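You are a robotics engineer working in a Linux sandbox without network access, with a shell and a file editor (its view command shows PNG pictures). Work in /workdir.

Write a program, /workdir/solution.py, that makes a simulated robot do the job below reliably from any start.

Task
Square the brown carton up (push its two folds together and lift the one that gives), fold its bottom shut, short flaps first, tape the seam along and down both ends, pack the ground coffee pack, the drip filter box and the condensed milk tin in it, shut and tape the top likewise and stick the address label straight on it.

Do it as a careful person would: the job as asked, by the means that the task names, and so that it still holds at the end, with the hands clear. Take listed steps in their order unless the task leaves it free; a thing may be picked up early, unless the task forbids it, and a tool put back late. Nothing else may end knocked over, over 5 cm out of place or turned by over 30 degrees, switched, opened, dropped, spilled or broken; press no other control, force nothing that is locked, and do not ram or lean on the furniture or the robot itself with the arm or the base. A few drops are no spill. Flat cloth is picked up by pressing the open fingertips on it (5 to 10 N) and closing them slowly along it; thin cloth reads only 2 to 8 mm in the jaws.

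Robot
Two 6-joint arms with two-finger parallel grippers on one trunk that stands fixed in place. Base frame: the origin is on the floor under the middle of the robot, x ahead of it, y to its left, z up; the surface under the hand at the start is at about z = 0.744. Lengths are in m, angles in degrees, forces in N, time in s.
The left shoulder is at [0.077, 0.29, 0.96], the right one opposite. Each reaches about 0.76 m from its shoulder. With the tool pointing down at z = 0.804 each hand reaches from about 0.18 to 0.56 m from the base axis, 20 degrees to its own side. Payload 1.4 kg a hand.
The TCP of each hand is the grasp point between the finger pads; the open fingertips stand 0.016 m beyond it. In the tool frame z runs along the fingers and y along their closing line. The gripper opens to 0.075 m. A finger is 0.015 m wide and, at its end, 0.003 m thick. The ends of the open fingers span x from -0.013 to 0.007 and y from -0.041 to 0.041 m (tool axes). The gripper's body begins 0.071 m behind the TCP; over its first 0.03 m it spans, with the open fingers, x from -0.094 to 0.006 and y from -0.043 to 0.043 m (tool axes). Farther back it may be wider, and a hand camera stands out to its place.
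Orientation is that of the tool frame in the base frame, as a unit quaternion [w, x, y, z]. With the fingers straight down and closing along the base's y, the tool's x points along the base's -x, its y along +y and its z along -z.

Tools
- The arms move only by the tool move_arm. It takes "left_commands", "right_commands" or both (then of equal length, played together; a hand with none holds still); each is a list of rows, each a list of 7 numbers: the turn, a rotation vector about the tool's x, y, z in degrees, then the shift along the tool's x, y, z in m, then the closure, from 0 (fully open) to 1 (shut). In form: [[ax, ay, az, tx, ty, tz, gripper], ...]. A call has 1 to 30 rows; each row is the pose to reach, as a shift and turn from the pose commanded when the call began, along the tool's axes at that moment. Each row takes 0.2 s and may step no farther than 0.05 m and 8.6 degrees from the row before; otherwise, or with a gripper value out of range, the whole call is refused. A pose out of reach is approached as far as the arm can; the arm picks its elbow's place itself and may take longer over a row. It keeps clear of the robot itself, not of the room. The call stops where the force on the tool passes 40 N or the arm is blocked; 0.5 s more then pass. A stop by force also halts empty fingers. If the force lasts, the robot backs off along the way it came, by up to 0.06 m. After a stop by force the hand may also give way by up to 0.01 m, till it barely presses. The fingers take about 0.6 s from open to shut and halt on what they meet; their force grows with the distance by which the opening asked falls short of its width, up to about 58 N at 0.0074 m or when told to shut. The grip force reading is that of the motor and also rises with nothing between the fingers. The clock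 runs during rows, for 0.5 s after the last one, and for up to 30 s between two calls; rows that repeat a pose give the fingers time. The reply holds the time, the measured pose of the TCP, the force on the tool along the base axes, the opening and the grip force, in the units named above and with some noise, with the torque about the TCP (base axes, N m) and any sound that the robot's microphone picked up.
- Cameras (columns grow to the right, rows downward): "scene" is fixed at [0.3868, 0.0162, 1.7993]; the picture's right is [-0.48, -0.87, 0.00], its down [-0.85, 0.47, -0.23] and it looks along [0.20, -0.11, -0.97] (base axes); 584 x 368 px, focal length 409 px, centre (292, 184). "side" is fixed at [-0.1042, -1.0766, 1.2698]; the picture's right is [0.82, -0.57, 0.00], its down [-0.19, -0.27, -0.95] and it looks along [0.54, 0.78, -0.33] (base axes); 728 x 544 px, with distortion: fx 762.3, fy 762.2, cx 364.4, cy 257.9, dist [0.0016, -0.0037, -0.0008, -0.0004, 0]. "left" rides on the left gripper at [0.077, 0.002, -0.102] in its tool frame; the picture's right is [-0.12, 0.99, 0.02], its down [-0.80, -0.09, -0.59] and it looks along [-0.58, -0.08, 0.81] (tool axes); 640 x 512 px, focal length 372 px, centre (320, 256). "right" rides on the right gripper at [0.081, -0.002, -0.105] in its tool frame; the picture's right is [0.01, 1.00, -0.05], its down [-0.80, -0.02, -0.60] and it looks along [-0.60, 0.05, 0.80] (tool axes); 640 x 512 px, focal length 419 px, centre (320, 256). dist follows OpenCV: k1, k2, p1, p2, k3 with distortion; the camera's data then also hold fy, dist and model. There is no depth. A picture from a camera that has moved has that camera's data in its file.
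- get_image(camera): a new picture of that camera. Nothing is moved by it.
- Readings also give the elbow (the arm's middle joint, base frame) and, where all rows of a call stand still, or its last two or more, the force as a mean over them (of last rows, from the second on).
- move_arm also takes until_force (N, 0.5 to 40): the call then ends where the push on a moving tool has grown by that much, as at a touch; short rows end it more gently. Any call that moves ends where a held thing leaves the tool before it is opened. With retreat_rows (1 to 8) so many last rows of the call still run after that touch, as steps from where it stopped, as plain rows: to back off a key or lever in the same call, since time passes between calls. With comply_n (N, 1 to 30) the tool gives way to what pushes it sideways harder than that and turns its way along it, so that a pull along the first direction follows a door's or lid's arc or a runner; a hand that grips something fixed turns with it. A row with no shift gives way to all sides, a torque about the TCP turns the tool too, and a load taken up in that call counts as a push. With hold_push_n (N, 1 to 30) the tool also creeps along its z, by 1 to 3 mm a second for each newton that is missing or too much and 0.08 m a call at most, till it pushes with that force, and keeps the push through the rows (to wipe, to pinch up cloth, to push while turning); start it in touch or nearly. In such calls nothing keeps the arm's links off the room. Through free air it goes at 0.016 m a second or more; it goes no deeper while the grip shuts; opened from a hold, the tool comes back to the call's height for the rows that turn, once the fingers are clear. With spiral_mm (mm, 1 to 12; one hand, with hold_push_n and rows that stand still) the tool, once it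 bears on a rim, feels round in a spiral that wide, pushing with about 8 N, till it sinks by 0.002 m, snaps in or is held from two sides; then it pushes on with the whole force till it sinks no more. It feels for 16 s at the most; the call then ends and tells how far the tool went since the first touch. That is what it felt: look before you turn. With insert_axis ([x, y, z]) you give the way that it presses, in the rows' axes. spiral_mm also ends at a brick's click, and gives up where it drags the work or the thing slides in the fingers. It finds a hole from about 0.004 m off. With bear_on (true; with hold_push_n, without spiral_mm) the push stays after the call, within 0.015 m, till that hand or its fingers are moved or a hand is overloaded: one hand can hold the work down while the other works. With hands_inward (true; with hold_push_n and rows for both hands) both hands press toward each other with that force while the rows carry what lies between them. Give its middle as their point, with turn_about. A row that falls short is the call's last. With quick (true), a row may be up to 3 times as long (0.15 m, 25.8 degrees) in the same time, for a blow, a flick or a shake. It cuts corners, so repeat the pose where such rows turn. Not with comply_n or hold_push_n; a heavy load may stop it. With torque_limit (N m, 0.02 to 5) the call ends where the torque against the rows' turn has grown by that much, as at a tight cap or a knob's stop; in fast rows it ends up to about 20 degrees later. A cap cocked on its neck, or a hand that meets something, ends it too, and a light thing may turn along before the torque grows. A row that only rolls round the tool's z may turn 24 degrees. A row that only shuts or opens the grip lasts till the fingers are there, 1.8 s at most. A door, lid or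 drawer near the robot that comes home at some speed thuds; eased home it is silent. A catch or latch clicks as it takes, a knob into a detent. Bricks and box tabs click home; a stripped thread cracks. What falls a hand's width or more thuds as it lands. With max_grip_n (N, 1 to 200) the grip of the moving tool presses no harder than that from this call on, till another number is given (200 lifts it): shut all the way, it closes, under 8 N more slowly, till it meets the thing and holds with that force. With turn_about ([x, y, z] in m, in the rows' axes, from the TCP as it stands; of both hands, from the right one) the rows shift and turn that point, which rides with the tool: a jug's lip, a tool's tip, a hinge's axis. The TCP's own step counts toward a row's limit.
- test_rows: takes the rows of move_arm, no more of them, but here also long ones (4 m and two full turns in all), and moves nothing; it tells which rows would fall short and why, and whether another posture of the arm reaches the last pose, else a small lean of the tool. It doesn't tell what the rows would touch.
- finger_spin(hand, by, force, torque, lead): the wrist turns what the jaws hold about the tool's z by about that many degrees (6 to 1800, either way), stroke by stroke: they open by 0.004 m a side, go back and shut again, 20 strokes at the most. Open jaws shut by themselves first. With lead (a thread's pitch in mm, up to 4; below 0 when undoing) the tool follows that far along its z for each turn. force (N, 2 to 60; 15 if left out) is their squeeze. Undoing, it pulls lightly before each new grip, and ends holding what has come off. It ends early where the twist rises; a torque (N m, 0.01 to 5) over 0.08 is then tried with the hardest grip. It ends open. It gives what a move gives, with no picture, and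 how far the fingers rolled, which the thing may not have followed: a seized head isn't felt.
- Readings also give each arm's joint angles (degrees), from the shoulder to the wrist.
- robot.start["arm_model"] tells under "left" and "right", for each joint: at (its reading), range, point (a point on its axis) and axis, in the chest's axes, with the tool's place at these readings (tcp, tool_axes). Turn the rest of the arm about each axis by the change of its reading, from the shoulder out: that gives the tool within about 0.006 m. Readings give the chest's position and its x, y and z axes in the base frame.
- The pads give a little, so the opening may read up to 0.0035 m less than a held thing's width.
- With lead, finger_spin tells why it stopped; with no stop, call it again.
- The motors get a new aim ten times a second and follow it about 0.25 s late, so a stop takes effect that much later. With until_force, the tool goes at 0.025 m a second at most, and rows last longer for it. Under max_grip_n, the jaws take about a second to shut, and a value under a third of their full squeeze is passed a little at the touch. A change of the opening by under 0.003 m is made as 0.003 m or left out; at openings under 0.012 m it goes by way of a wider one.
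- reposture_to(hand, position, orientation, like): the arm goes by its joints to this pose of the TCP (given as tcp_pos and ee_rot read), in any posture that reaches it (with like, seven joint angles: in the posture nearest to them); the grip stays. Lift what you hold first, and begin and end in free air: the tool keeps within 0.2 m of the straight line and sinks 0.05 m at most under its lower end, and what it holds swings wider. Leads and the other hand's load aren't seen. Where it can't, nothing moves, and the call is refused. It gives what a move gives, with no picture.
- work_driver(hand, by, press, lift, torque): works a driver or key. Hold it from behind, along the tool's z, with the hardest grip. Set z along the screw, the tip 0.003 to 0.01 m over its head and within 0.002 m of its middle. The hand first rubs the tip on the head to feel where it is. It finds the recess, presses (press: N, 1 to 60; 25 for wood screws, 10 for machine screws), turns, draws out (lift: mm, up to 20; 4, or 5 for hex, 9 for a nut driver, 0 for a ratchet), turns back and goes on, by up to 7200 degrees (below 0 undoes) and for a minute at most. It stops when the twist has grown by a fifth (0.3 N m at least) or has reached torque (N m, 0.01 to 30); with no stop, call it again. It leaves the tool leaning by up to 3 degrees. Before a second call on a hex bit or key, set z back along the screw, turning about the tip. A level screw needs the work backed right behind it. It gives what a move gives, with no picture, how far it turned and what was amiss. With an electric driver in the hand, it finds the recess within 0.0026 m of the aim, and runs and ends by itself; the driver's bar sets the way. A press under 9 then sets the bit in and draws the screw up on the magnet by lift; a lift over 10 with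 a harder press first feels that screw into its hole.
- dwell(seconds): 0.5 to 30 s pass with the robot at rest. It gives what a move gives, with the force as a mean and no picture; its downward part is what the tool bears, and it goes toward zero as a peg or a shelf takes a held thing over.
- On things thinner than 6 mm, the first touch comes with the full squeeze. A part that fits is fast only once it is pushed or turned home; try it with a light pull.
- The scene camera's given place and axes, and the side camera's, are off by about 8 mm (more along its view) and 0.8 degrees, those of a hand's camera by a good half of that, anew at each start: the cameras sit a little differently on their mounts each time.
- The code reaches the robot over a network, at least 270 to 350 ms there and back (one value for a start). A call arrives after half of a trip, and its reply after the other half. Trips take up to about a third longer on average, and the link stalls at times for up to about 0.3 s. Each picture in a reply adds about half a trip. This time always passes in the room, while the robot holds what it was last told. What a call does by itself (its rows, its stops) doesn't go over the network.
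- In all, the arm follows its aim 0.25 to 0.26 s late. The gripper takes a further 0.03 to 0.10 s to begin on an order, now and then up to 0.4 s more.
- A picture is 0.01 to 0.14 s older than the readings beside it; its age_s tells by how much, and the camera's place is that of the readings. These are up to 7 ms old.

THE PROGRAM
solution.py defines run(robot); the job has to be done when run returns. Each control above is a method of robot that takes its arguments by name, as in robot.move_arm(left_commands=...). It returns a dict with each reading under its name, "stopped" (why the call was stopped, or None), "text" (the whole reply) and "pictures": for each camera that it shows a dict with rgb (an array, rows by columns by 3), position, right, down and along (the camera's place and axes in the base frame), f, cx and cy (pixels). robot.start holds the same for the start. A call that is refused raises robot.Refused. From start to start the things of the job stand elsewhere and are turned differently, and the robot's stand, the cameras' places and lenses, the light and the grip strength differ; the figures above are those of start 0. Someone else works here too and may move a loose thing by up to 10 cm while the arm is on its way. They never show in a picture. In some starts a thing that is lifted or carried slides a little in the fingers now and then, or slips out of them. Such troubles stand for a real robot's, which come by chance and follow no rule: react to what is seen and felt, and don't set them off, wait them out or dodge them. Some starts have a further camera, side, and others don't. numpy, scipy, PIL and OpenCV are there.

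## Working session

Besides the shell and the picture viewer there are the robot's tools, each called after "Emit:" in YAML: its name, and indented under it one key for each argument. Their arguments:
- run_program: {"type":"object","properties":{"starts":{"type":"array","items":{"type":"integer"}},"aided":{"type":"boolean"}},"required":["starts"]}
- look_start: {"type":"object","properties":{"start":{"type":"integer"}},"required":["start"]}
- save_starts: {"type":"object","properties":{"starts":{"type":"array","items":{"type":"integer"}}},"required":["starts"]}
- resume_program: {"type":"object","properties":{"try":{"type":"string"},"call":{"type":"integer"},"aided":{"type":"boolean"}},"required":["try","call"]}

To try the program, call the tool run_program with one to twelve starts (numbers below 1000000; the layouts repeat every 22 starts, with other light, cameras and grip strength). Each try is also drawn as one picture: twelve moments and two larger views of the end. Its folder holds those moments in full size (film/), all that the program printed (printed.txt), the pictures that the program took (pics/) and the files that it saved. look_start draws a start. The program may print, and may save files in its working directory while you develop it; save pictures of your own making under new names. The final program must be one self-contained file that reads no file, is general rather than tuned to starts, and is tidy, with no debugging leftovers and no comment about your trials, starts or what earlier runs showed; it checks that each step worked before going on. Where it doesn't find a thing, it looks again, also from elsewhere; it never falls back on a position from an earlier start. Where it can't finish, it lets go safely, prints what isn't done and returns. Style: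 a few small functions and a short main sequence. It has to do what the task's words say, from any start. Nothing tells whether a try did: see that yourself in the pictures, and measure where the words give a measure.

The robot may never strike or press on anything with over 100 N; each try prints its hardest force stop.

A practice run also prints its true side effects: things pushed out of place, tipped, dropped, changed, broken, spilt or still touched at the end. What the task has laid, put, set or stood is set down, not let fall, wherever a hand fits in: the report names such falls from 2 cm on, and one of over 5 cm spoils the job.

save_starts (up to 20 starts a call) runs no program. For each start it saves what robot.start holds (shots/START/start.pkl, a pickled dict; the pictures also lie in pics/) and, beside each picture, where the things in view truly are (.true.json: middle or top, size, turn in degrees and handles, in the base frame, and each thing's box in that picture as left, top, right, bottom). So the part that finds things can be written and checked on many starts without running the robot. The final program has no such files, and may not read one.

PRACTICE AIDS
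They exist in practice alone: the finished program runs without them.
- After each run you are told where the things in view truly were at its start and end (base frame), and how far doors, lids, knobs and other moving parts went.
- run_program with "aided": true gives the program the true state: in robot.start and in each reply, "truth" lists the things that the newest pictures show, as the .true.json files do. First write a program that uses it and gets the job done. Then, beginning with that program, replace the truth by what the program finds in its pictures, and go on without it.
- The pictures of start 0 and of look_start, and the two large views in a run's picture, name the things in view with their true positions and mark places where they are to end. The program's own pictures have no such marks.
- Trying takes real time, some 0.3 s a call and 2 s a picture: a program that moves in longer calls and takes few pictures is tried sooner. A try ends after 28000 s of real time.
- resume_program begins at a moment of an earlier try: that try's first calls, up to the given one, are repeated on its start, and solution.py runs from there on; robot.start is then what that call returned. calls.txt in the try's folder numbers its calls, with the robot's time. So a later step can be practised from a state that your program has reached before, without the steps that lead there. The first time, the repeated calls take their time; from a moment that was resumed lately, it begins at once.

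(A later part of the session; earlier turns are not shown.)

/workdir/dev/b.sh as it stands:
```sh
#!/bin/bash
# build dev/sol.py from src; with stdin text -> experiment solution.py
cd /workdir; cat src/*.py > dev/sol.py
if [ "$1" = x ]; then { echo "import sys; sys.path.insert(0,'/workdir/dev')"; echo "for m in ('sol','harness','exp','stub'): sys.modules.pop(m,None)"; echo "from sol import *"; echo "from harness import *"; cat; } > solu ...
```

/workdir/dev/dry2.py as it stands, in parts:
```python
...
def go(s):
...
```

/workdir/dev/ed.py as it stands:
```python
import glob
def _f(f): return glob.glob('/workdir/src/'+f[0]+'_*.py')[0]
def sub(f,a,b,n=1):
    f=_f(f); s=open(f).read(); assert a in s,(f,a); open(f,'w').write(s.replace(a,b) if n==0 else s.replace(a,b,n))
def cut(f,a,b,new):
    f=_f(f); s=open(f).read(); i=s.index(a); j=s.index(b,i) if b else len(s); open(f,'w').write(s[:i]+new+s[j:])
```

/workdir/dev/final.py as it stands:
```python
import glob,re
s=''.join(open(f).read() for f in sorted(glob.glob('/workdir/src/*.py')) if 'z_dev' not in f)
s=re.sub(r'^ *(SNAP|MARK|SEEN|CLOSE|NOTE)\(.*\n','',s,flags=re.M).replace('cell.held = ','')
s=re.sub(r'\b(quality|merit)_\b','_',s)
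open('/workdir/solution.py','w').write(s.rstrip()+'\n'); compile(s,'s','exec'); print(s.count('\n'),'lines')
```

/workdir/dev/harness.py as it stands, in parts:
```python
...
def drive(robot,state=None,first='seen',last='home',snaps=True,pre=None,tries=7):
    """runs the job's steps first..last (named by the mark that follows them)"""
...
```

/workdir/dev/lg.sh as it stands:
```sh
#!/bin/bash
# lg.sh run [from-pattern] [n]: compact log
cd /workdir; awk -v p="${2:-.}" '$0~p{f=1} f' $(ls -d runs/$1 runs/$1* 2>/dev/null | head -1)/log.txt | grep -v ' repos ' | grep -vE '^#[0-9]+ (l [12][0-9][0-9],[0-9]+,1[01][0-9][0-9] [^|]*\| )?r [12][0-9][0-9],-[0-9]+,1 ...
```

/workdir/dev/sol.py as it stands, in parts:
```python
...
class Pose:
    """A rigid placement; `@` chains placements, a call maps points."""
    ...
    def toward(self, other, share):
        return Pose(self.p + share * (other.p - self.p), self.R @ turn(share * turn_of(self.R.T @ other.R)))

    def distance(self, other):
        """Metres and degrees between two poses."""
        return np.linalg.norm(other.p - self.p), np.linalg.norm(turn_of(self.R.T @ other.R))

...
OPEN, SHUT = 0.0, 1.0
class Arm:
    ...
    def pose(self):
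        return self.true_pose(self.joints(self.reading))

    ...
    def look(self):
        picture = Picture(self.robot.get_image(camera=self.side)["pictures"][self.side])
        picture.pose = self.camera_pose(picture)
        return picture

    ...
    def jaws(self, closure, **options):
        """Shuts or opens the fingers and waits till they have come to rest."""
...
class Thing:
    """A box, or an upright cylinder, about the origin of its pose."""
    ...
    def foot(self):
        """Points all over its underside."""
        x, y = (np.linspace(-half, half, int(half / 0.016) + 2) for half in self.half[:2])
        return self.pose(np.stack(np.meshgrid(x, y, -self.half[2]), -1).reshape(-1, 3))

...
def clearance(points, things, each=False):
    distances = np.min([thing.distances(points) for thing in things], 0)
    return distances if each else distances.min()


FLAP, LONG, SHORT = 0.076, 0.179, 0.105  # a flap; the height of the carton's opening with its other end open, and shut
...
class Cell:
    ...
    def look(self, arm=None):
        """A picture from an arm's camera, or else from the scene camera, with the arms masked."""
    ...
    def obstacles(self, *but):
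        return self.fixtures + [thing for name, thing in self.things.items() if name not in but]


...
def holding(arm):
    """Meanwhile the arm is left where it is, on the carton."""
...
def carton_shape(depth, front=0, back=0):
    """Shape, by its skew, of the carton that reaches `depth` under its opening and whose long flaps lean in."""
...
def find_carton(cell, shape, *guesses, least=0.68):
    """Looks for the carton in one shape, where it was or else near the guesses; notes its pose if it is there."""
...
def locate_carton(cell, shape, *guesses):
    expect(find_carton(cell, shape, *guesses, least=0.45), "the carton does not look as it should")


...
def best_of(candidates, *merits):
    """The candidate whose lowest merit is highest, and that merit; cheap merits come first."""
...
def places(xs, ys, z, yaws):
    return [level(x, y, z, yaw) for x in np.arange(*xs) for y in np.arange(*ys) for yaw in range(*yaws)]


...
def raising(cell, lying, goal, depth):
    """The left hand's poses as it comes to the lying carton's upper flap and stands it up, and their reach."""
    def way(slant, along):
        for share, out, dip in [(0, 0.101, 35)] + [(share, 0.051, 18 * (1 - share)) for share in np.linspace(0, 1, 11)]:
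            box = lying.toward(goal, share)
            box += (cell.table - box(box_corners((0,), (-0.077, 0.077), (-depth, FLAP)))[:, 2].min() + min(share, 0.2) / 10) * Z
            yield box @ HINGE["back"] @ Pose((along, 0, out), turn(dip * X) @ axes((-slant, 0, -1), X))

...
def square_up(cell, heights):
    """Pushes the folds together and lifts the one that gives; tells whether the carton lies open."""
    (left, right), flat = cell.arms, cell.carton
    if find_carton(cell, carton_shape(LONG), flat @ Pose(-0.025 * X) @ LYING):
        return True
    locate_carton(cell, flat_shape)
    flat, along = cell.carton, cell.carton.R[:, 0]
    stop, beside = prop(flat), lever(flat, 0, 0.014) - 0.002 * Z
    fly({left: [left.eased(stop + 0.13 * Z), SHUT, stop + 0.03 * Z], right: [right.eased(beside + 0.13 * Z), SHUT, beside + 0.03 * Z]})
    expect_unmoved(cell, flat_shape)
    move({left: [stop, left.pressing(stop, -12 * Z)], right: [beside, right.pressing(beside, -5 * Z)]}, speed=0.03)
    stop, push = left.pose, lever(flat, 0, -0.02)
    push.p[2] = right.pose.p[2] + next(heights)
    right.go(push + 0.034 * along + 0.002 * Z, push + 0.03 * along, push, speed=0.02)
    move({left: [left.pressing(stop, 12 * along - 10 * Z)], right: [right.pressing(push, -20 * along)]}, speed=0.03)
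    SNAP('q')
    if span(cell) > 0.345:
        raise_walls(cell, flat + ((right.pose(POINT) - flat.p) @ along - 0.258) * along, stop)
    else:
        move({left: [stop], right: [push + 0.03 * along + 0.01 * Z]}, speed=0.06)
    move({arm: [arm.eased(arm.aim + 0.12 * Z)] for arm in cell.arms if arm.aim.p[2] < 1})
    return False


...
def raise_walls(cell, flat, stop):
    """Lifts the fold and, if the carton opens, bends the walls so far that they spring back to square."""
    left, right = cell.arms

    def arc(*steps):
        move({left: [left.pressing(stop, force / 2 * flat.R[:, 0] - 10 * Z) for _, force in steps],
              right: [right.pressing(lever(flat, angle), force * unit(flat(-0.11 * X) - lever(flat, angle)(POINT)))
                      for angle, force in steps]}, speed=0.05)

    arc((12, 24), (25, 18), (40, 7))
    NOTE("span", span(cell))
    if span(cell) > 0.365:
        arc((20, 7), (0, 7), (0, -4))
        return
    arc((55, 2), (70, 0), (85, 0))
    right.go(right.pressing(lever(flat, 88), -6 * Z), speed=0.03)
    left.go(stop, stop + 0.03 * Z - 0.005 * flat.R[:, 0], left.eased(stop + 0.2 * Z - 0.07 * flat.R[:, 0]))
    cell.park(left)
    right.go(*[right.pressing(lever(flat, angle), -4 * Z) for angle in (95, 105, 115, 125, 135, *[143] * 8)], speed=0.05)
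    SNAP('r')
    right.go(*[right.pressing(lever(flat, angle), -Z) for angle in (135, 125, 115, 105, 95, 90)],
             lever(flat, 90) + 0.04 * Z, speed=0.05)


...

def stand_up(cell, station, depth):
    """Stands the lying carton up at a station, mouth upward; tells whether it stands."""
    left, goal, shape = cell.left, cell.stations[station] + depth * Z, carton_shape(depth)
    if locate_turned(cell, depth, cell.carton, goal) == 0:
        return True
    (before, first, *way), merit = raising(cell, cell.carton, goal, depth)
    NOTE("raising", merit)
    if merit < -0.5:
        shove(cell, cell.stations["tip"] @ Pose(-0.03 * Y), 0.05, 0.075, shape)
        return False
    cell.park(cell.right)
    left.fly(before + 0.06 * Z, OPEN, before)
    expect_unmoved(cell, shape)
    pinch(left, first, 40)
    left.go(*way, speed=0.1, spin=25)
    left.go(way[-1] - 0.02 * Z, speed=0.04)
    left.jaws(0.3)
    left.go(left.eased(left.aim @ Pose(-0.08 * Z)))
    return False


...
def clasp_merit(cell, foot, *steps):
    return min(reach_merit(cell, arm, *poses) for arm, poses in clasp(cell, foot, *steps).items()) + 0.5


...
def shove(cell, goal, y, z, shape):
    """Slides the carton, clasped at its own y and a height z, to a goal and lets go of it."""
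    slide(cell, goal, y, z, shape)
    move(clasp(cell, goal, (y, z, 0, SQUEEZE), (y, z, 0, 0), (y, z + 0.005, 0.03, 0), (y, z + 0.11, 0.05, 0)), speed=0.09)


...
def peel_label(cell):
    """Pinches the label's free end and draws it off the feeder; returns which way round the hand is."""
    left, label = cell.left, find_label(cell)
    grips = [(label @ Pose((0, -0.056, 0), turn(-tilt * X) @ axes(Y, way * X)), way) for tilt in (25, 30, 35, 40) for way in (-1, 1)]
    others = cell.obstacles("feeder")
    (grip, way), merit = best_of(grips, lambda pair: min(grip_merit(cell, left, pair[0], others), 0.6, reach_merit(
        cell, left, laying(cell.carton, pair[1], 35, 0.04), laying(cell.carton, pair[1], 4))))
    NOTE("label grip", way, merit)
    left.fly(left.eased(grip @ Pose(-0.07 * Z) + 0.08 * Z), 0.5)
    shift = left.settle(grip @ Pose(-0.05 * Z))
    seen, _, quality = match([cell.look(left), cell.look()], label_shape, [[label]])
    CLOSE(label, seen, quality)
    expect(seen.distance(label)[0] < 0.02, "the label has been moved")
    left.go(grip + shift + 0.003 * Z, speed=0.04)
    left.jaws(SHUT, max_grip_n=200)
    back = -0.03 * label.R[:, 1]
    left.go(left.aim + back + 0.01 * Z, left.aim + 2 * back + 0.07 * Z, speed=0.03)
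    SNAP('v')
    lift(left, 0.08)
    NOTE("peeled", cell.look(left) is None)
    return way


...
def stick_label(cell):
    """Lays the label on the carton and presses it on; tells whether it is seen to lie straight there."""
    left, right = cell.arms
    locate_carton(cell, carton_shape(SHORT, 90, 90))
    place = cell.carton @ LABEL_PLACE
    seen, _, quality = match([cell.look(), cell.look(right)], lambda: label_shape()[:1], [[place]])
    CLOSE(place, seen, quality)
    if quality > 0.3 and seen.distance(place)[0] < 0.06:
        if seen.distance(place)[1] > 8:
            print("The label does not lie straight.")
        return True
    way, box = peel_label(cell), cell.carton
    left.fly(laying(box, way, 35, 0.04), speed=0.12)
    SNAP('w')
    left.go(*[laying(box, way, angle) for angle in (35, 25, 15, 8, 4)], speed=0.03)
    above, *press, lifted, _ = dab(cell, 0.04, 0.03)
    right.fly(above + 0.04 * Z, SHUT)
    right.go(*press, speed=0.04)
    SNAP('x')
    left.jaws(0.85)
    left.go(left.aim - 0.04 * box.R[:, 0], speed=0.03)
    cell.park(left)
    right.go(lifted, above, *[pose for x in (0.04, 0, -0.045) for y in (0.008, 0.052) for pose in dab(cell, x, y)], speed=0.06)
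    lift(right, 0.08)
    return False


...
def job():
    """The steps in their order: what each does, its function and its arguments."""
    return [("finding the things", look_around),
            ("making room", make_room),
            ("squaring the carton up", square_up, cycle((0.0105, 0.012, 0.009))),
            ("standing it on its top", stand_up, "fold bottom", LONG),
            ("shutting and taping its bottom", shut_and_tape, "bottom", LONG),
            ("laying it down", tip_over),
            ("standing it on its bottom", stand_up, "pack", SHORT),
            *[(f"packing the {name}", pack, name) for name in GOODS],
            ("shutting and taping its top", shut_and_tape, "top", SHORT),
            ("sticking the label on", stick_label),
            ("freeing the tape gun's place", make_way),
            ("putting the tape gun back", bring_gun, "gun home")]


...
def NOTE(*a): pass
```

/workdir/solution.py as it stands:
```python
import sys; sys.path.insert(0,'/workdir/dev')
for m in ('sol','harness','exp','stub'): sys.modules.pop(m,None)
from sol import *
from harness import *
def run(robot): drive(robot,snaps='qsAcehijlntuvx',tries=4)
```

```bash
cd /workdir/dev && python3 - <<'E'
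from ed import *
sub('i','''            box = lying.toward(goal, share)
''','''            box = lying.toward(goal, share) - 0.08 * np.sin(np.pi * share ** 2) * X  # its far rim swings clear of the feeder
''')
sub('i','''    right.go(push + 0.034 * along + 0.002 * Z, push + 0.03 * along, push, speed=0.02)
''','''    right.go(push + 0.034 * along + 0.002 * Z, push + 0.03 * along, push, speed=0.02)
    for _ in range(4):
        if (right.pose.p - push.p) @ along < 0.0025:
            push -= 0.004 * along
            right.go(push, speed=0.02)
''')
sub('n','cycle((0.0105, 0.012, 0.009))','cycle((0.0105, 0.009, 0.0115))')
sub('i','''def stand_up(cell, station, depth):''','''def plan_lying(cell, goal, depth):
    """A free place, under the lying carton's mouth, from which it can be stood up."""
    outline = Thing(Pose((0, (depth - FLAP) / 2, 0.04)), (0.224, depth + FLAP, 0)).foot()
    return best_of(places((0.34, 0.48, 0.02), (-0.2, 0.03, 0.02), cell.table, (-112, -60, 8)),
                   lambda foot: min(clearance(foot(outline), cell.obstacles("carton")) / 0.02, 0.9 - foot.distance(cell.carton)[0]),
                   lambda foot: clasp_merit(cell, foot, (0.05, 0.075, 0.03, 0)),
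                   lambda foot: raising(cell, foot @ Pose(LYING.p * Z, LYING.R), goal, depth)[1])[0]


def stand_up(cell, station, depth):''')
sub('i','''shove(cell, cell.stations["tip"] @ Pose(-0.03 * Y), 0.05, 0.075, shape)''','''shove(cell, plan_lying(cell, goal, depth), 0.05, 0.075, shape)''')
sub('m','''    left.go(grip + shift + 0.003 * Z, speed=0.04)
    left.jaws(SHUT, max_grip_n=200)
''','''    left.go(grip + shift + 0.008 * Z, speed=0.04)
    with suppress(Stopped):  # by the feeder's lip under the upper finger
        left.go(0.9, 0.9, max_grip_n=200)
    left.jaws(SHUT)
''')
E
W=200 ./lg.sh 083_start100 'NOTE label grip' 14
```

```text
  NOTE label grip -1 0.6
#730 l 552,29,920 d=-1,1,-1/1 F=-1,2,2 g=38
#731 l 570,21,832 d=1,2,-1/1 F=-4,2,4 g=38
#732 l 570,19,833 d=1,1,0/1 F=0,0,2 g=38
  CLOSE 0,0 0 q=0.75
#735 l 609,-5,818 d=0,-2,3/1 F=-4,2,3 g=38
#736 l 612,-6,825 d=2,-3,10/2 F=1,0,1 g=0 stopped in row 1 (left hand): the force on the tool passed its limit at 47 N (the readings are from after the stop)
  NOTE STOPPED stick_label stopped in row 1 (left hand): the force on the tool passed its limit at 47 N (the readings are from after the stop)
#737 l 577,12,963 d=2,-1,0/1 F=0,1,-2 g=0
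#738 l 542,29,1103 d=3,-3,3/1 F=1,1,-2 g=0
  SEEN carton 433,-247 -53 -1 q=0.56 err 2,0,2/0 [486,-204,789 yaw -53 tilt 90] btf=90 ftf=90 ltf=90 rtf=90
  CLOSE 65,-187 24 q=0.77
  SEEN addres 530,-429 -156  q=0.35 err 272,-589/-32
  SEEN addres 646,-302 -125  q=0.24 err 353,-512/-15
```

```bash
cd /workdir/dev && python3 - <<'E'
from ed import *
sub('m','''        left.go(0.9, 0.9, max_grip_n=200)
''','''        left.go(0.7, 0.8, 0.9, SHUT, max_grip_n=200)
''')
sub('m','''    NOTE("peeled", cell.look(left) is None)
''','')
sub('m','''    left, right = cell.arms
    locate_carton(cell, carton_shape(SHORT, 90, 90))
''','''    (left, right), shape = cell.arms, carton_shape(SHORT, 90, 90)
    locate_carton(cell, shape)
''')
sub('m','''    way, box = peel_label(cell), cell.carton
''','''    way = peel_label(cell)
    with holding(left):
        find_carton(cell, shape)
    box = cell.carton
''')
E
cd .. && dev/b.sh x <<'E'
import os
def run(robot):
    s=os.getcwd()
    drive(robot,snaps='q',tries=4)
E
cd dev; OMP_NUM_THREADS=1 timeout 550 python3 dry2.py
```

```text
0 (17s) rest 550,-550,30 m0.70; flat 450,-120,-88 m0.36; drip:l460,250,-40; [bottom: rq3-2@fold_short_flaps:1551 lq2-13@press_shut:1622]; grou:l435,0,100; drip:l435,0,20; cond:l435,25,20
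1 (18s) rest 550,-550,30 m0.75; flat 450,-100,-88 m0.27; grou:l435,225,80; cond:l535,275,0; [bottom: rq3-1@fold_short_flaps:1551 lq2-8@press_shut:1622]; grou:l435,25,-60; drip:l435,-25,40; cond:l410,-25,0
2 (18s) rest 575,-500,40 m0.69; flat 430,-180,-104 m0.39; [tube: lq2-3@raise_walls:1406]; grou:l385,-50,40; drip:l360,100,160; cond:l360,-25,0; slide 400,-140,-100
3 (17s) rest 550,-525,30 m0.64; flat 430,-160,-104 m0.48; [tube: lq2-20@raise_walls:1406 lq3-3@park:680]; [inverted: lq2-18@stand_up:1448]; [bottom: rq3-1@fold_short_flaps:1551 lq2-5@press_shut:1622]; grou:l385,-50,40; [coffee: lq3-17@let_go:1097]; cond:l335,25,0; slide 420,-120,-100
4 (18s) rest 425,-600,10 m0.66; flat 430,-140,-104 m0.29; drip:l435,150,100; [tube: lfeed-16@arc:1395]; [bottom: lq2-5@press_shut:1622]; drip:l335,-50,40; cond:l335,-75,0
5 (18s) rest 175,-550,-20 m0.74; flat 410,-160,-104 m0.21; grou:l585,150,-20; raising 0.21; [bottom: rq3-2@fold_short_flaps:1551 lq2-14@press_shut:1622]; raising 0.24; grou:l410,-25,40; drip:l410,-50,0; cond:l410,-25,160
6 (20s) rest 550,-525,40 m0.65; flat 450,-140,-104 m0.45; [tube: lq2-4@square_up:1366]; [bottom: lq2-3@press_shut:1622]; grou:l360,-50,20; drip:l335,-75,20; cond:l335,-75,60; slide 420,-160,-70; [way: rq3-4@slide:1470 rq2-6@slide:1470]
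7 (17s) rest 550,-550,30 m0.65; flat 450,-100,-88 m0.40; grou:l460,275,-100; [bottom: rq3-2@fold_short_flaps:1551 lq2-14@press_shut:1622]; grou:l435,0,80; drip:l460,0,140; cond:l460,-50,0
8 (17s) rest 500,-625,20 m0.56; flat 450,-180,-96 m0.23; drip:l660,175,60; [bottom: rq3-1@fold_short_flaps:1551 lq2-8@press_shut:1622]; raising 0.13; grou:l460,-25,120; drip:l435,-50,20; cond:l435,-25,60
9 (19s) rest 550,-550,30 m0.59; flat 430,-160,-104 m0.48; [room: rq2-15@let_go:1097]; [bottom: lq2-2@press_shut:1622 rq3-4@pick:1074 rq2-14@pick:1074]; grou:l385,-50,60; [coffee: rq3-2@pick:1074]; drip:l385,-25,40; cond:l385,-50,0; [top: rq3-4@pick:1074 rq2-14@pick:1074]; slide 420,-100,-100; [way: rq3-4@slide:1470 rq2-4@slide:1470]; [home: rq2-13@pick:1074]
10 (21s) rest 600,-400,60 m0.16; flat 430,-40,-112 m0.38; [room: rq2-14@set_down:1108]; [tube: lq3-2@raise_walls:1406 lq2-5@square_up:1366]; [bottom: rq2-14@pick:1074]; grou:l360,-50,20; drip:l335,-50,0; cond:l335,-25,80; [top: rq2-14@fetch_gun:1765]; slide 460,-80,-100; [way: rq3-5@slide:1470 rq2-10@slide:1470]; [home: rq2-14@pick:1074]
11 (19s) rest 450,-600,20 m0.59; flat 470,-120,-88 m0.34; drip:l560,275,0; grou:l435,-25,0; drip:l410,-25,120; cond:l410,-50,40; slide 420,-140,-90
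12 (22s) rest 175,-525,20 m0.72; flat 430,-80,-112 m0.14; grou:l585,175,0; drip:l635,100,100; cond:l610,250,180; [room: lq2-13@set_down:1106]; [tube: lq2-10@square_up:1366]; [bottom: lq2-2@press_shut:1622]; raising -0.03; grou:l410,-25,20; drip:l335,-75,40; [drip: lq2-13@set_down:1106]; cond:l360,-50,140; [tin: lq2-5@pick:1074]
13 (22s) rest 150,-675,-30 m0.66; flat 410,-100,-112 m0.23; grou:l535,175,-120; cond:l610,150,60; [bottom: lq2-1@press_shut:1622]; raising -0.66; grou:l360,-50,40; drip:l360,-50,40; cond:l360,-50,0
14 (19s) rest 550,-575,30 m0.67; flat 450,-160,-96 m0.27; drip:l460,250,40; grou:l435,-25,60; drip:l435,-25,40; cond:l435,-25,160; [tin: lq2-14@set_down:1106 lq3-1@set_down:1107]
15 (20s) rest 550,-500,40 m0.61; flat 430,-100,-112 m0.60; [tube: lq2-8@raise_walls:1406]; [bottom: rq3-2@fold_short_flaps:1551 lq2-14@press_shut:1622]; grou:l410,0,80; drip:l410,-50,120; cond:l385,-50,0; [tin: lq2-5@pick:1074]; slide 420,-80,-100
16 (19s) rest 575,-500,40 m0.70; flat 430,-180,-104 m0.39; [tube: lq2-4@raise_walls:1406]; grou:l435,-25,0; [coffee: lq2-2@let_go:1097]; drip:l435,-25,-140; cond:l410,-25,0
17 (19s) rest 450,-600,20 m0.72; flat 430,-160,-104 m0.47; grou:l385,-50,60; drip:l385,-50,20; cond:l385,-50,20
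18 (18s) rest 500,-600,30 m0.71; flat 470,-140,-96 m0.50; grou:l385,0,80; drip:l385,-50,20; cond:l385,-50,0
19 (14s) rest 600,-475,40 m0.64; flat 450,-100,-96 m0.59; grou:l385,0,100; drip:l385,-50,100; [tin: rq2-18@pick:1074]; slide 460,-120,-90
20 (19s) rest 525,-525,30 m0.33; flat 430,-100,-104 m0.66; [bottom: rq3-1@fold_short_flaps:1551 lq2-7@press_shut:1622]; grou:l335,-25,100; drip:l335,-50,0; cond:l335,-25,0; slide 380,-140,-100
21 (19s) rest 575,-500,40 m0.70; flat 430,-180,-104 m0.39; [room: lq2-4@drag_flat:1354]; [tube: lq2-15@square_up:1366]; [bottom: rq2-6@fetch_gun:1765]; grou:l410,0,60; drip:l385,-25,0; cond:l385,-25,0; slide 420,-160,-100
```

```bash
cd /workdir && python3 dev/final.py && python3 -m pyflakes solution.py 2>&1 | head; grep -n "SNAP\|MARK\|SEEN\|CLOSE\|NOTE" solution.py
```

```text
1947 lines
python3.13: No module named pyflakes
821:    return cv2.morphologyEx(np.float32(like), cv2.MORPH_CLOSE, np.ones((3, 3))) * (1 - picture.hidden)
```

Emit:
run_program:
  starts: [132,133,134,135,136,137,138,139,140,141,144,145]

```text
start 132: the program ran to its end; ended at 1260 s after 610 calls; force stops 0; side effects: none; picture: runs/084_start132/film.png
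truly, at the start (base frame, m): brown carton middle [0.49, -0.149, 0.745], turned -63.0 degrees; ground coffee pack middle [0.527, 0.162, 0.765], turned -74.0 degrees; brown carton inside top [0.451, -0.17, 0.822], turned -63.0 degrees; drip filter box middle [0.418, 0.088, 0.777], turned 64.0 degrees; condensed milk tin middle [0.551, 0.265, 0.771], turned 113.0 degrees; address label middle [0.696, -0.044, 0.819], turned -95.0 degrees; brown carton left bottom flap middle [0.399, -0.157, 0.752], turned to 0.0 degrees (shut 90.0, open 0.0); brown carton front bottom flap middle [0.411, -0.19, 0.745], turned to 0.0 degrees (shut 90.0, open 0.0); brown carton left wall middle [0.474, -0.118, 0.752], turned to 2.0 degrees (shut 90.0, open 0.0); brown carton left top flap middle [0.55, -0.08, 0.752], turned to 0.0 degrees (shut 90.0, open 0.0); brown carton back bottom flap middle [0.479, -0.323, 0.754], turned to 0.0 degrees (shut 90.0, open 0.0); brown carton front top flap middle [0.569, -0.109, 0.745], turned to 0.0 degrees (shut 90.0, open 0.0); brown carton back wall middle [0.559, -0.283, 0.754], turned to 178.0 degrees (shut 90.0, open 0.0); brown carton right bottom flap middle [0.499, -0.353, 0.748], turned to -0.0 degrees (shut 90.0, open 0.0); brown carton right wall middle [0.575, -0.314, 0.748], turned to 2.0 degrees (shut 90.0, open 0.0); brown carton back top flap middle [0.638, -0.242, 0.754], turned to 0.0 degrees (shut 90.0, open 0.0)
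truly, at the end (base frame, m): brown carton middle [0.478, -0.182, 0.796], turned -51.0 degrees; ground coffee pack middle [0.453, -0.208, 0.772], turned -50.0 degrees; brown carton inside top [0.419, -0.231, 0.751], turned -51.0 degrees; drip filter box middle [0.346, -0.209, 0.784], turned 128.0 degrees; condensed milk tin middle [0.396, -0.265, 0.777], turned -59.0 degrees; address label middle [0.427, -0.203, 0.849], turned -142.0 degrees; brown carton back top flap middle [0.389, -0.256, 0.847], turned to 90.1 degrees (shut 90.0, open 0.0); brown carton back wall middle [0.36, -0.281, 0.796], turned to 90.4 degrees (shut 90.0, open 0.0); brown carton left top flap middle [0.372, -0.174, 0.843], turned to 89.8 degrees (shut 90.0, open 0.0); brown carton right top flap middle [0.465, -0.289, 0.843], turned to 89.8 degrees (shut 90.0, open 0.0); brown carton front top flap middle [0.449, -0.207, 0.847], turned to 90.1 degrees (shut 90.0, open 0.0); brown carton left wall middle [0.348, -0.145, 0.796], turned to 89.6 degrees (shut 90.0, open 0.0); brown carton back bottom flap middle [0.389, -0.256, 0.745], turned to 90.0 degrees (shut 90.0, open 0.0); brown carton right wall middle [0.49, -0.318, 0.796], turned to 89.6 degrees (shut 90.0, open 0.0); brown carton left bottom flap middle [0.372, -0.174, 0.749], turned to 89.7 degrees (shut 90.0, open 0.0)
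truly, parts that move: brown carton left bottom flap turns from 90 (shut) to 0 (open) degrees: 0 at the start, 0 to 92.4 on the way, 89.7 at the end; brown carton front bottom flap turns from 90 (shut) to 0 (open) degrees: 0 at the start, -0.5 to 90.3 on the way, 90 at the end; brown carton left wall turns from 90 (shut) to 0 (open) degrees: 2 at the start, 2 to 135 on the way, 89.6 at the end; brown carton left top flap turns from 90 (shut) to 0 (open) degrees: 0 at the start, -0.2 to 90.2 on the way, 89.8 at the end; brown carton back bottom flap turns from 90 (shut) to 0 (open) degrees: 0 at the start, -12.2 to 90.3 on the way, 90 at the end; brown carton front top flap turns from 90 (shut) to 0 (open) degrees: 0 at the start, -12.4 to 90.1 on the way, 90.1 at the end; brown carton back wall turns from 90 (shut) to 0 (open) degrees: 178 at the start, 45 to 178 on the way, 90.4 at the end; brown carton right bottom flap turns from 90 (shut) to 0 (open) degrees: -0 at the start, -0 to 90 on the way, 89.7 at the end

start 133: the program ran to its end; ended at 1290 s after 670 calls; force stops 0; side effects: none; picture: runs/084_start133/film.png
truly, at the start (base frame, m): brown carton middle [0.448, -0.153, 0.743], turned -87.0 degrees; ground coffee pack middle [0.428, 0.091, 0.762], turned 97.0 degrees; brown carton inside top [0.403, -0.155, 0.82], turned -87.0 degrees; drip filter box middle [0.544, 0.176, 0.775], turned -92.0 degrees; condensed milk tin middle [0.505, 0.03, 0.768], turned -46.0 degrees; address label middle [0.682, 0.113, 0.816], turned -126.0 degrees; brown carton left bottom flap middle [0.361, -0.122, 0.749], turned to 0.0 degrees (shut 90.0, open 0.0); brown carton front bottom flap middle [0.359, -0.157, 0.743], turned to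 0.0 degrees (shut 90.0, open 0.0); brown carton left wall middle [0.446, -0.118, 0.749], turned to 2.0 degrees (shut 90.0, open 0.0); brown carton back bottom flap middle [0.366, -0.307, 0.752], turned to 0.0 degrees (shut 90.0, open 0.0); brown carton right bottom flap middle [0.371, -0.342, 0.745], turned to -0.0 degrees (shut 90.0, open 0.0); brown carton back wall middle [0.455, -0.303, 0.752], turned to 178.0 degrees (shut 90.0, open 0.0); brown carton left top flap middle [0.531, -0.114, 0.749], turned to 0.0 degrees (shut 90.0, open 0.0); brown carton front top flap middle [0.537, -0.149, 0.743], turned to 0.0 degrees (shut 90.0, open 0.0); brown carton right wall middle [0.456, -0.338, 0.745], turned to 2.0 degrees (shut 90.0, open 0.0); brown carton back top flap middle [0.543, -0.299, 0.752], turned to 0.0 degrees (shut 90.0, open 0.0)
truly, at the end (base frame, m): brown carton middle [0.494, -0.211, 0.794], turned -51.0 degrees; ground coffee pack middle [0.466, -0.238, 0.769], turned 128.0 degrees; brown carton inside top [0.434, -0.259, 0.749], turned -51.0 degrees; drip filter box middle [0.364, -0.226, 0.782], turned 131.0 degrees; condensed milk tin middle [0.41, -0.292, 0.773], turned -24.0 degrees; address label middle [0.458, -0.234, 0.846], turned -141.0 degrees; brown carton back top flap middle [0.405, -0.284, 0.844], turned to 90.1 degrees (shut 90.0, open 0.0); brown carton left top flap middle [0.389, -0.201, 0.84], turned to 89.8 degrees (shut 90.0, open 0.0); brown carton back wall middle [0.375, -0.307, 0.793], turned to 90.5 degrees (shut 90.0, open 0.0); brown carton right top flap middle [0.48, -0.317, 0.84], turned to 89.8 degrees (shut 90.0, open 0.0); brown carton front top flap middle [0.464, -0.234, 0.844], turned to 89.9 degrees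 (shut 90.0, open 0.0); brown carton left wall middle [0.365, -0.172, 0.794], turned to 89.5 degrees (shut 90.0, open 0.0); brown carton back bottom flap middle [0.405, -0.284, 0.743], turned to 90.0 degrees (shut 90.0, open 0.0); brown carton right wall middle [0.504, -0.347, 0.794], turned to 89.5 degrees (shut 90.0, open 0.0); brown carton left bottom flap middle [0.389, -0.201, 0.747], turned to 89.7 degrees (shut 90.0, open 0.0)
truly, parts that move: brown carton left bottom flap turns from 90 (shut) to 0 (open) degrees: 0 at the start, 0 to 97.1 on the way, 89.7 at the end; brown carton front bottom flap turns from 90 (shut) to 0 (open) degrees: 0 at the start, -0.7 to 90.3 on the way, 90 at the end; brown carton left wall turns from 90 (shut) to 0 (open) degrees: 2 at the start, 2 to 135 on the way, 89.5 at the end; brown carton back bottom flap turns from 90 (shut) to 0 (open) degrees: 0 at the start, -11.9 to 90.3 on the way, 90 at the end; brown carton right bottom flap turns from 90 (shut) to 0 (open) degrees: -0 at the start, -0 to 92.3 on the way, 89.7 at the end; brown carton back wall turns from 90 (shut) to 0 (open) degrees: 178 at the start, 45 to 178 on the way, 90.5 at the end; brown carton left top flap turns from 90 (shut) to 0 (open) degrees: 0 at the start, -0.8 to 95.2 on the way, 89.8 at the end; brown carton front top flap turns from 90 (shut) to 0 (open) degrees: 0 at the start, -12.1 to 89.9 on the way, 89.9 at the end

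start 134: the program ran to its end; ended at 1253 s after 616 calls; force stops 0; side effects: none; picture: runs/084_start134/film.png
truly, at the start (base frame, m): brown carton middle [0.457, -0.057, 0.737], turned -83.0 degrees; ground coffee pack middle [0.344, 0.247, 0.758], turned 87.0 degrees; brown carton inside top [0.413, -0.063, 0.814], turned -83.0 degrees; drip filter box middle [0.437, 0.111, 0.772], turned -14.0 degrees; condensed milk tin middle [0.489, 0.272, 0.764], turned -115.0 degrees; address label middle [0.594, 0.145, 0.81], turned -108.0 degrees; brown carton left bottom flap middle [0.369, -0.033, 0.744], turned to 0.0 degrees (shut 90.0, open 0.0); brown carton front bottom flap middle [0.369, -0.068, 0.737], turned to 0.0 degrees (shut 90.0, open 0.0); brown carton left wall middle [0.453, -0.022, 0.744], turned to 2.0 degrees (shut 90.0, open 0.0); brown carton back bottom flap middle [0.388, -0.217, 0.746], turned to 0.0 degrees (shut 90.0, open 0.0); brown carton right bottom flap middle [0.397, -0.252, 0.74], turned to -0.0 degrees (shut 90.0, open 0.0); brown carton back wall middle [0.476, -0.206, 0.746], turned to 178.0 degrees (shut 90.0, open 0.0); brown carton left top flap middle [0.537, -0.012, 0.744], turned to 0.0 degrees (shut 90.0, open 0.0); label feeder middle [0.619, 0.137, 0.773], turned -108.0 degrees; brown carton right wall middle [0.481, -0.241, 0.74], turned to 2.0 degrees (shut 90.0, open 0.0); brown carton front top flap middle [0.545, -0.046, 0.737], turned to 0.0 degrees (shut 90.0, open 0.0)
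truly, at the end (base frame, m): brown carton middle [0.489, -0.156, 0.788], turned -96.0 degrees; ground coffee pack middle [0.454, -0.158, 0.765], turned -98.0 degrees; brown carton inside top [0.413, -0.147, 0.743], turned -96.0 degrees; drip filter box middle [0.388, -0.081, 0.779], turned 173.0 degrees; condensed milk tin middle [0.376, -0.155, 0.769], turned 148.0 degrees; address label middle [0.449, -0.148, 0.84], turned 174.0 degrees; brown carton right top flap middle [0.404, -0.221, 0.835], turned to 89.8 degrees (shut 90.0, open 0.0); brown carton back top flap middle [0.374, -0.144, 0.838], turned to 90.1 degrees (shut 90.0, open 0.0); brown carton right wall middle [0.4, -0.259, 0.788], turned to 89.6 degrees (shut 90.0, open 0.0); brown carton back wall middle [0.337, -0.14, 0.788], turned to 90.4 degrees (shut 90.0, open 0.0); brown carton front top flap middle [0.451, -0.152, 0.838], turned to 90.1 degrees (shut 90.0, open 0.0); brown carton right bottom flap middle [0.404, -0.221, 0.741], turned to 89.7 degrees (shut 90.0, open 0.0); brown carton left top flap middle [0.421, -0.075, 0.835], turned to 89.8 degrees (shut 90.0, open 0.0)
truly, parts that move: brown carton left bottom flap turns from 90 (shut) to 0 (open) degrees: 0 at the start, 0 to 98.6 on the way, 89.7 at the end; brown carton front bottom flap turns from 90 (shut) to 0 (open) degrees: 0 at the start, -1.4 to 90.3 on the way, 90 at the end; brown carton left wall turns from 90 (shut) to 0 (open) degrees: 2 at the start, 2 to 135 on the way, 89.6 at the end; brown carton back bottom flap turns from 90 (shut) to 0 (open) degrees: 0 at the start, -10.8 to 90.3 on the way, 90 at the end; brown carton right bottom flap turns from 90 (shut) to 0 (open) degrees: -0 at the start, -0 to 90 on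 the way, 89.7 at the end; brown carton back wall turns from 90 (shut) to 0 (open) degrees: 178 at the start, 45 to 178 on the way, 90.4 at the end; brown carton left top flap turns from 90 (shut) to 0 (open) degrees: 0 at the start, 0 to 103.2 on the way, 89.8 at the end; brown carton right wall turns from 90 (shut) to 0 (open) degrees: 2 at the start, 2 to 135 on the way, 89.6 at the end

start 135: the program ran to its end; ended at 1407 s after 666 calls; force stops 0; side effects: none; picture: runs/084_start135/film.png
truly, at the start (base frame, m): brown carton middle [0.365, -0.091, 0.751], turned -83.0 degrees; ground coffee pack middle [0.311, 0.262, 0.77], turned -73.0 degrees; brown carton inside top [0.32, -0.096, 0.827], turned -83.0 degrees; drip filter box middle [0.309, 0.133, 0.784], turned -24.0 degrees; condensed milk tin middle [0.382, 0.287, 0.777], turned -39.0 degrees; address label middle [0.615, 0.224, 0.824], turned -56.0 degrees; brown carton left bottom flap middle [0.276, -0.066, 0.757], turned to 0.0 degrees (shut 90.0, open 0.0); brown carton left wall middle [0.36, -0.056, 0.757], turned to 2.0 degrees (shut 90.0, open 0.0); brown carton front bottom flap middle [0.276, -0.102, 0.751], turned to 0.0 degrees (shut 90.0, open 0.0); brown carton left top flap middle [0.445, -0.046, 0.757], turned to 0.0 degrees (shut 90.0, open 0.0); brown carton back bottom flap middle [0.295, -0.251, 0.76], turned to 0.0 degrees (shut 90.0, open 0.0); brown carton front top flap middle [0.453, -0.08, 0.751], turned to 0.0 degrees (shut 90.0, open 0.0); brown carton back wall middle [0.383, -0.24, 0.76], turned to 178.0 degrees (shut 90.0, open 0.0); brown carton right bottom flap middle [0.303, -0.285, 0.753], turned to -0.0 degrees (shut 90.0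, open 0.0); brown carton right wall middle [0.387, -0.275, 0.753], turned to 2.0 degrees (shut 90.0, open 0.0); brown carton back top flap middle [0.471, -0.229, 0.76], turned to 0.0 degrees (shut 90.0, open 0.0)
truly, at the end (base frame, m): brown carton middle [0.515, -0.132, 0.801], turned -96.0 degrees; ground coffee pack middle [0.48, -0.138, 0.777], turned 84.0 degrees; brown carton inside top [0.438, -0.124, 0.757], turned -96.0 degrees; drip filter box middle [0.404, -0.056, 0.791], turned -98.0 degrees; condensed milk tin middle [0.401, -0.128, 0.782], turned -129.0 degrees; address label middle [0.475, -0.131, 0.854], turned 173.0 degrees; brown carton right top flap middle [0.43, -0.198, 0.848], turned to 89.9 degrees (shut 90.0, open 0.0); brown carton right wall middle [0.426, -0.236, 0.801], turned to 89.4 degrees (shut 90.0, open 0.0); brown carton back top flap middle [0.4, -0.121, 0.852], turned to 90.2 degrees (shut 90.0, open 0.0); brown carton back wall middle [0.362, -0.117, 0.801], turned to 90.6 degrees (shut 90.0, open 0.0); brown carton front top flap middle [0.477, -0.128, 0.852], turned to 90.2 degrees (shut 90.0, open 0.0); brown carton right bottom flap middle [0.43, -0.198, 0.754], turned to 89.7 degrees (shut 90.0, open 0.0)
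truly, parts that move: brown carton left bottom flap turns from 90 (shut) to 0 (open) degrees: 0 at the start, 0 to 100.2 on the way, 89.7 at the end; brown carton left wall turns from 90 (shut) to 0 (open) degrees: 2 at the start, 2 to 135 on the way, 89.4 at the end; brown carton front bottom flap turns from 90 (shut) to 0 (open) degrees: 0 at the start, -1.3 to 90.3 on the way, 90 at the end; brown carton left top flap turns from 90 (shut) to 0 (open) degrees: 0 at the start, -0.6 to 99.7 on the way, 89.9 at the end; brown carton back bottom flap turns from 90 (shut) to 0 (open) degrees: 0 at the start, -11 to 90.3 on the way, 90 at the end; brown carton front top flap turns from 90 (shut) to 0 (open) degrees: 0 at the start, -12.1 to 90.3 on the way, 90.2 at the end; brown carton back wall turns from 90 (shut) to 0 (open) degrees: 178 at the start, 45 to 178 on the way, 90.6 at the end; brown carton right bottom flap turns from 90 (shut) to 0 (open) degrees: -0 at the start, -0 to 90 on the way, 89.7 at the end

start 136: the program ran to its end; ended at 821 s after 426 calls; force stops 0; side effects: none; picture: runs/084_start136/film.png
truly, at the start (base frame, m): brown carton middle [0.413, -0.104, 0.744], turned -91.0 degrees; ground coffee pack middle [0.312, 0.159, 0.762], turned -53.0 degrees; brown carton inside top [0.368, -0.103, 0.821], turned -91.0 degrees; drip filter box middle [0.447, 0.067, 0.775], turned 153.0 degrees; condensed milk tin middle [0.527, 0.267, 0.773], turned 47.0 degrees; address label middle [0.578, 0.123, 0.817], turned -92.0 degrees; brown carton front bottom flap middle [0.324, -0.103, 0.744], turned to 0.0 degrees (shut 90.0, open 0.0); brown carton left bottom flap middle [0.328, -0.067, 0.75], turned to 0.0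 degrees (shut 90.0, open 0.0); brown carton back bottom flap middle [0.321, -0.252, 0.753], turned to 0.0 degrees (shut 90.0, open 0.0); brown carton left wall middle [0.413, -0.069, 0.75], turned to 2.0 degrees (shut 90.0, open 0.0); brown carton back wall middle [0.41, -0.254, 0.753], turned to 178.0 degrees (shut 90.0, open 0.0); brown carton right bottom flap middle [0.325, -0.288, 0.747], turned to -0.0 degrees (shut 90.0, open 0.0); brown carton right wall middle [0.41, -0.289, 0.747], turned to 2.0 degrees (shut 90.0, open 0.0); brown carton left top flap middle [0.498, -0.07, 0.75], turned to 0.0 degrees (shut 90.0, open 0.0); brown carton front top flap middle [0.501, -0.105, 0.744], turned to 0.0 degrees (shut 90.0, open 0.0); brown carton back top flap middle [0.499, -0.255, 0.753], turned to 0.0 degrees (shut 90.0, open 0.0)
truly, at the end (base frame, m): brown carton middle [0.472, -0.234, 0.795], turned -62.0 degrees; ground coffee pack middle [0.439, -0.252, 0.769], turned -62.0 degrees; brown carton inside top [0.404, -0.27, 0.75], turned -62.0 degrees; drip filter box middle [0.338, -0.233, 0.783], turned 27.0 degrees; condensed milk tin middle [0.335, -0.051, 0.773], turned 43.0 degrees; address label middle [0.578, 0.123, 0.817], turned -92.0 degrees; brown carton back top flap middle [0.336, -0.306, 0.883], turned to 0.2 degrees (shut 90.0, open 0.0); brown carton left top flap middle [0.352, -0.171, 0.88], turned to 0.4 degrees (shut 90.0, open 0.0); brown carton right top flap middle [0.456, -0.368, 0.88], turned to 0.9 degrees (shut 90.0, open 0.0); brown carton back wall middle [0.336, -0.306, 0.795], turned to 90.2 degrees (shut 90.0, open 0.0); brown carton front top flap middle [0.472, -0.234, 0.883], turned to -0.3 degrees (shut 90.0, open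 0.0); brown carton left wall middle [0.351, -0.171, 0.795], turned to 89.8 degrees (shut 90.0, open 0.0); brown carton right wall middle [0.456, -0.369, 0.795], turned to 89.8 degrees (shut 90.0, open 0.0); brown carton back bottom flap middle [0.37, -0.288, 0.744], turned to 90.2 degrees (shut 90.0, open 0.0); brown carton left bottom flap middle [0.369, -0.205, 0.748], turned to 89.9 degrees (shut 90.0, open 0.0); brown carton right bottom flap middle [0.438, -0.335, 0.748], turned to 89.9 degrees (shut 90.0, open 0.0)
truly, parts that move: brown carton front bottom flap turns from 90 (shut) to 0 (open) degrees: 0 at the start, -1.3 to 90.3 on the way, 90.2 at the end; brown carton left bottom flap turns from 90 (shut) to 0 (open) degrees: 0 at the start, 0 to 96.7 on the way, 89.9 at the end; brown carton back bottom flap turns from 90 (shut) to 0 (open) degrees: 0 at the start, -11.4 to 90.3 on the way, 90.2 at the end; brown carton left wall turns from 90 (shut) to 0 (open) degrees: 2 at the start, 2 to 135 on the way, 89.8 at the end; brown carton back wall turns from 90 (shut) to 0 (open) degrees: 178 at the start, 45 to 178 on the way, 90.2 at the end; brown carton right bottom flap turns from 90 (shut) to 0 (open) degrees: -0 at the start, -0 to 90 on the way, 89.9 at the end; brown carton right wall turns from 90 (shut) to 0 (open) degrees: 2 at the start, 2 to 135 on the way, 89.8 at the end; brown carton left top flap turns from 90 (shut) to 0 (open) degrees: 0 at the start, 0 to 1.3 on the way, 0.4 at the end
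Not done: packing the condensed milk tin, shutting and taping its top, sticking the label on, freeing the tape gun's place, putting the tape gun back (the condensed milk tin cannot be brought within reach).

start 137: the program ran to its end; ended at 1245 s after 651 calls; force stops 0; side effects: none; picture: runs/084_start137/film.png
truly, at the start (base frame, m): ground coffee pack middle [0.433, -0.04, 0.77], turned -178.0 degrees; brown carton inside top [0.392, -0.244, 0.826], turned -117.0 degrees; drip filter box middle [0.602, 0.035, 0.783], turned 174.0 degrees; condensed milk tin middle [0.497, 0.081, 0.775], turned -158.0 degrees; address label middle [0.707, -0.139, 0.823], turned -133.0 degrees; brown carton back bottom flap middle [0.284, -0.357, 0.759], turned to 0.0 degrees (shut 90.0, open 0.0); brown carton front bottom flap middle [0.352, -0.224, 0.75], turned to 0.0 degrees (shut 90.0, open 0.0); brown carton back wall middle [0.364, -0.398, 0.759], turned to 178.0 degrees (shut 90.0, open 0.0); brown carton left bottom flap middle [0.372, -0.194, 0.756], turned to 0.0 degrees (shut 90.0, open 0.0); brown carton left wall middle [0.448, -0.233, 0.756], turned to 2.0 degrees (shut 90.0, open 0.0); brown carton right wall middle [0.348, -0.429, 0.752], turned to 2.0 degrees (shut 90.0, open 0.0); brown carton back top flap middle [0.443, -0.438, 0.759], turned to 0.0 degrees (shut 90.0, open 0.0); brown carton front top flap middle [0.511, -0.304, 0.75], turned to 0.0 degrees (shut 90.0, open 0.0); brown carton left top flap middle [0.523, -0.271, 0.756], turned to 0.0 degrees (shut 90.0, open 0.0); brown carton right top flap middle [0.423, -0.468, 0.752], turned to -0.0 degrees (shut 90.0, open 0.0); red tape gun middle [0.196, -0.513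, 0.777], turned -16.0 degrees
truly, at the end (base frame, m): brown carton middle [0.477, -0.154, 0.8], turned -49.0 degrees; ground coffee pack middle [0.447, -0.175, 0.778], turned 128.0 degrees; brown carton inside top [0.419, -0.204, 0.756], turned -49.0 degrees; drip filter box middle [0.344, -0.185, 0.79], turned 41.0 degrees; condensed milk tin middle [0.397, -0.24, 0.78], turned -5.0 degrees; address label middle [0.707, -0.139, 0.823], turned -133.0 degrees; brown carton back top flap middle [0.383, -0.235, 0.875], turned to 51.5 degrees (shut 90.0, open 0.0); brown carton back wall middle [0.36, -0.255, 0.8], turned to 90.2 degrees (shut 90.0, open 0.0); red tape gun middle [0.117, -0.497, 0.775], turned 20.0 degrees; brown carton left top flap middle [0.37, -0.149, 0.849], turned to 87.2 degrees (shut 90.0, open 0.0); brown carton right top flap middle [0.467, -0.26, 0.849], turned to 87.2 degrees (shut 90.0, open 0.0); brown carton front top flap middle [0.454, -0.174, 0.875], turned to 51.6 degrees (shut 90.0, open 0.0); brown carton left wall middle [0.345, -0.12, 0.8], turned to 89.8 degrees (shut 90.0, open 0.0); brown carton back bottom flap middle [0.389, -0.23, 0.75], turned to 90.0 degrees (shut 90.0, open 0.0); brown carton right wall middle [0.491, -0.289, 0.8], turned to 89.8 degrees (shut 90.0, open 0.0); brown carton left bottom flap middle [0.371, -0.149, 0.753], turned to 89.7 degrees (shut 90.0, open 0.0)
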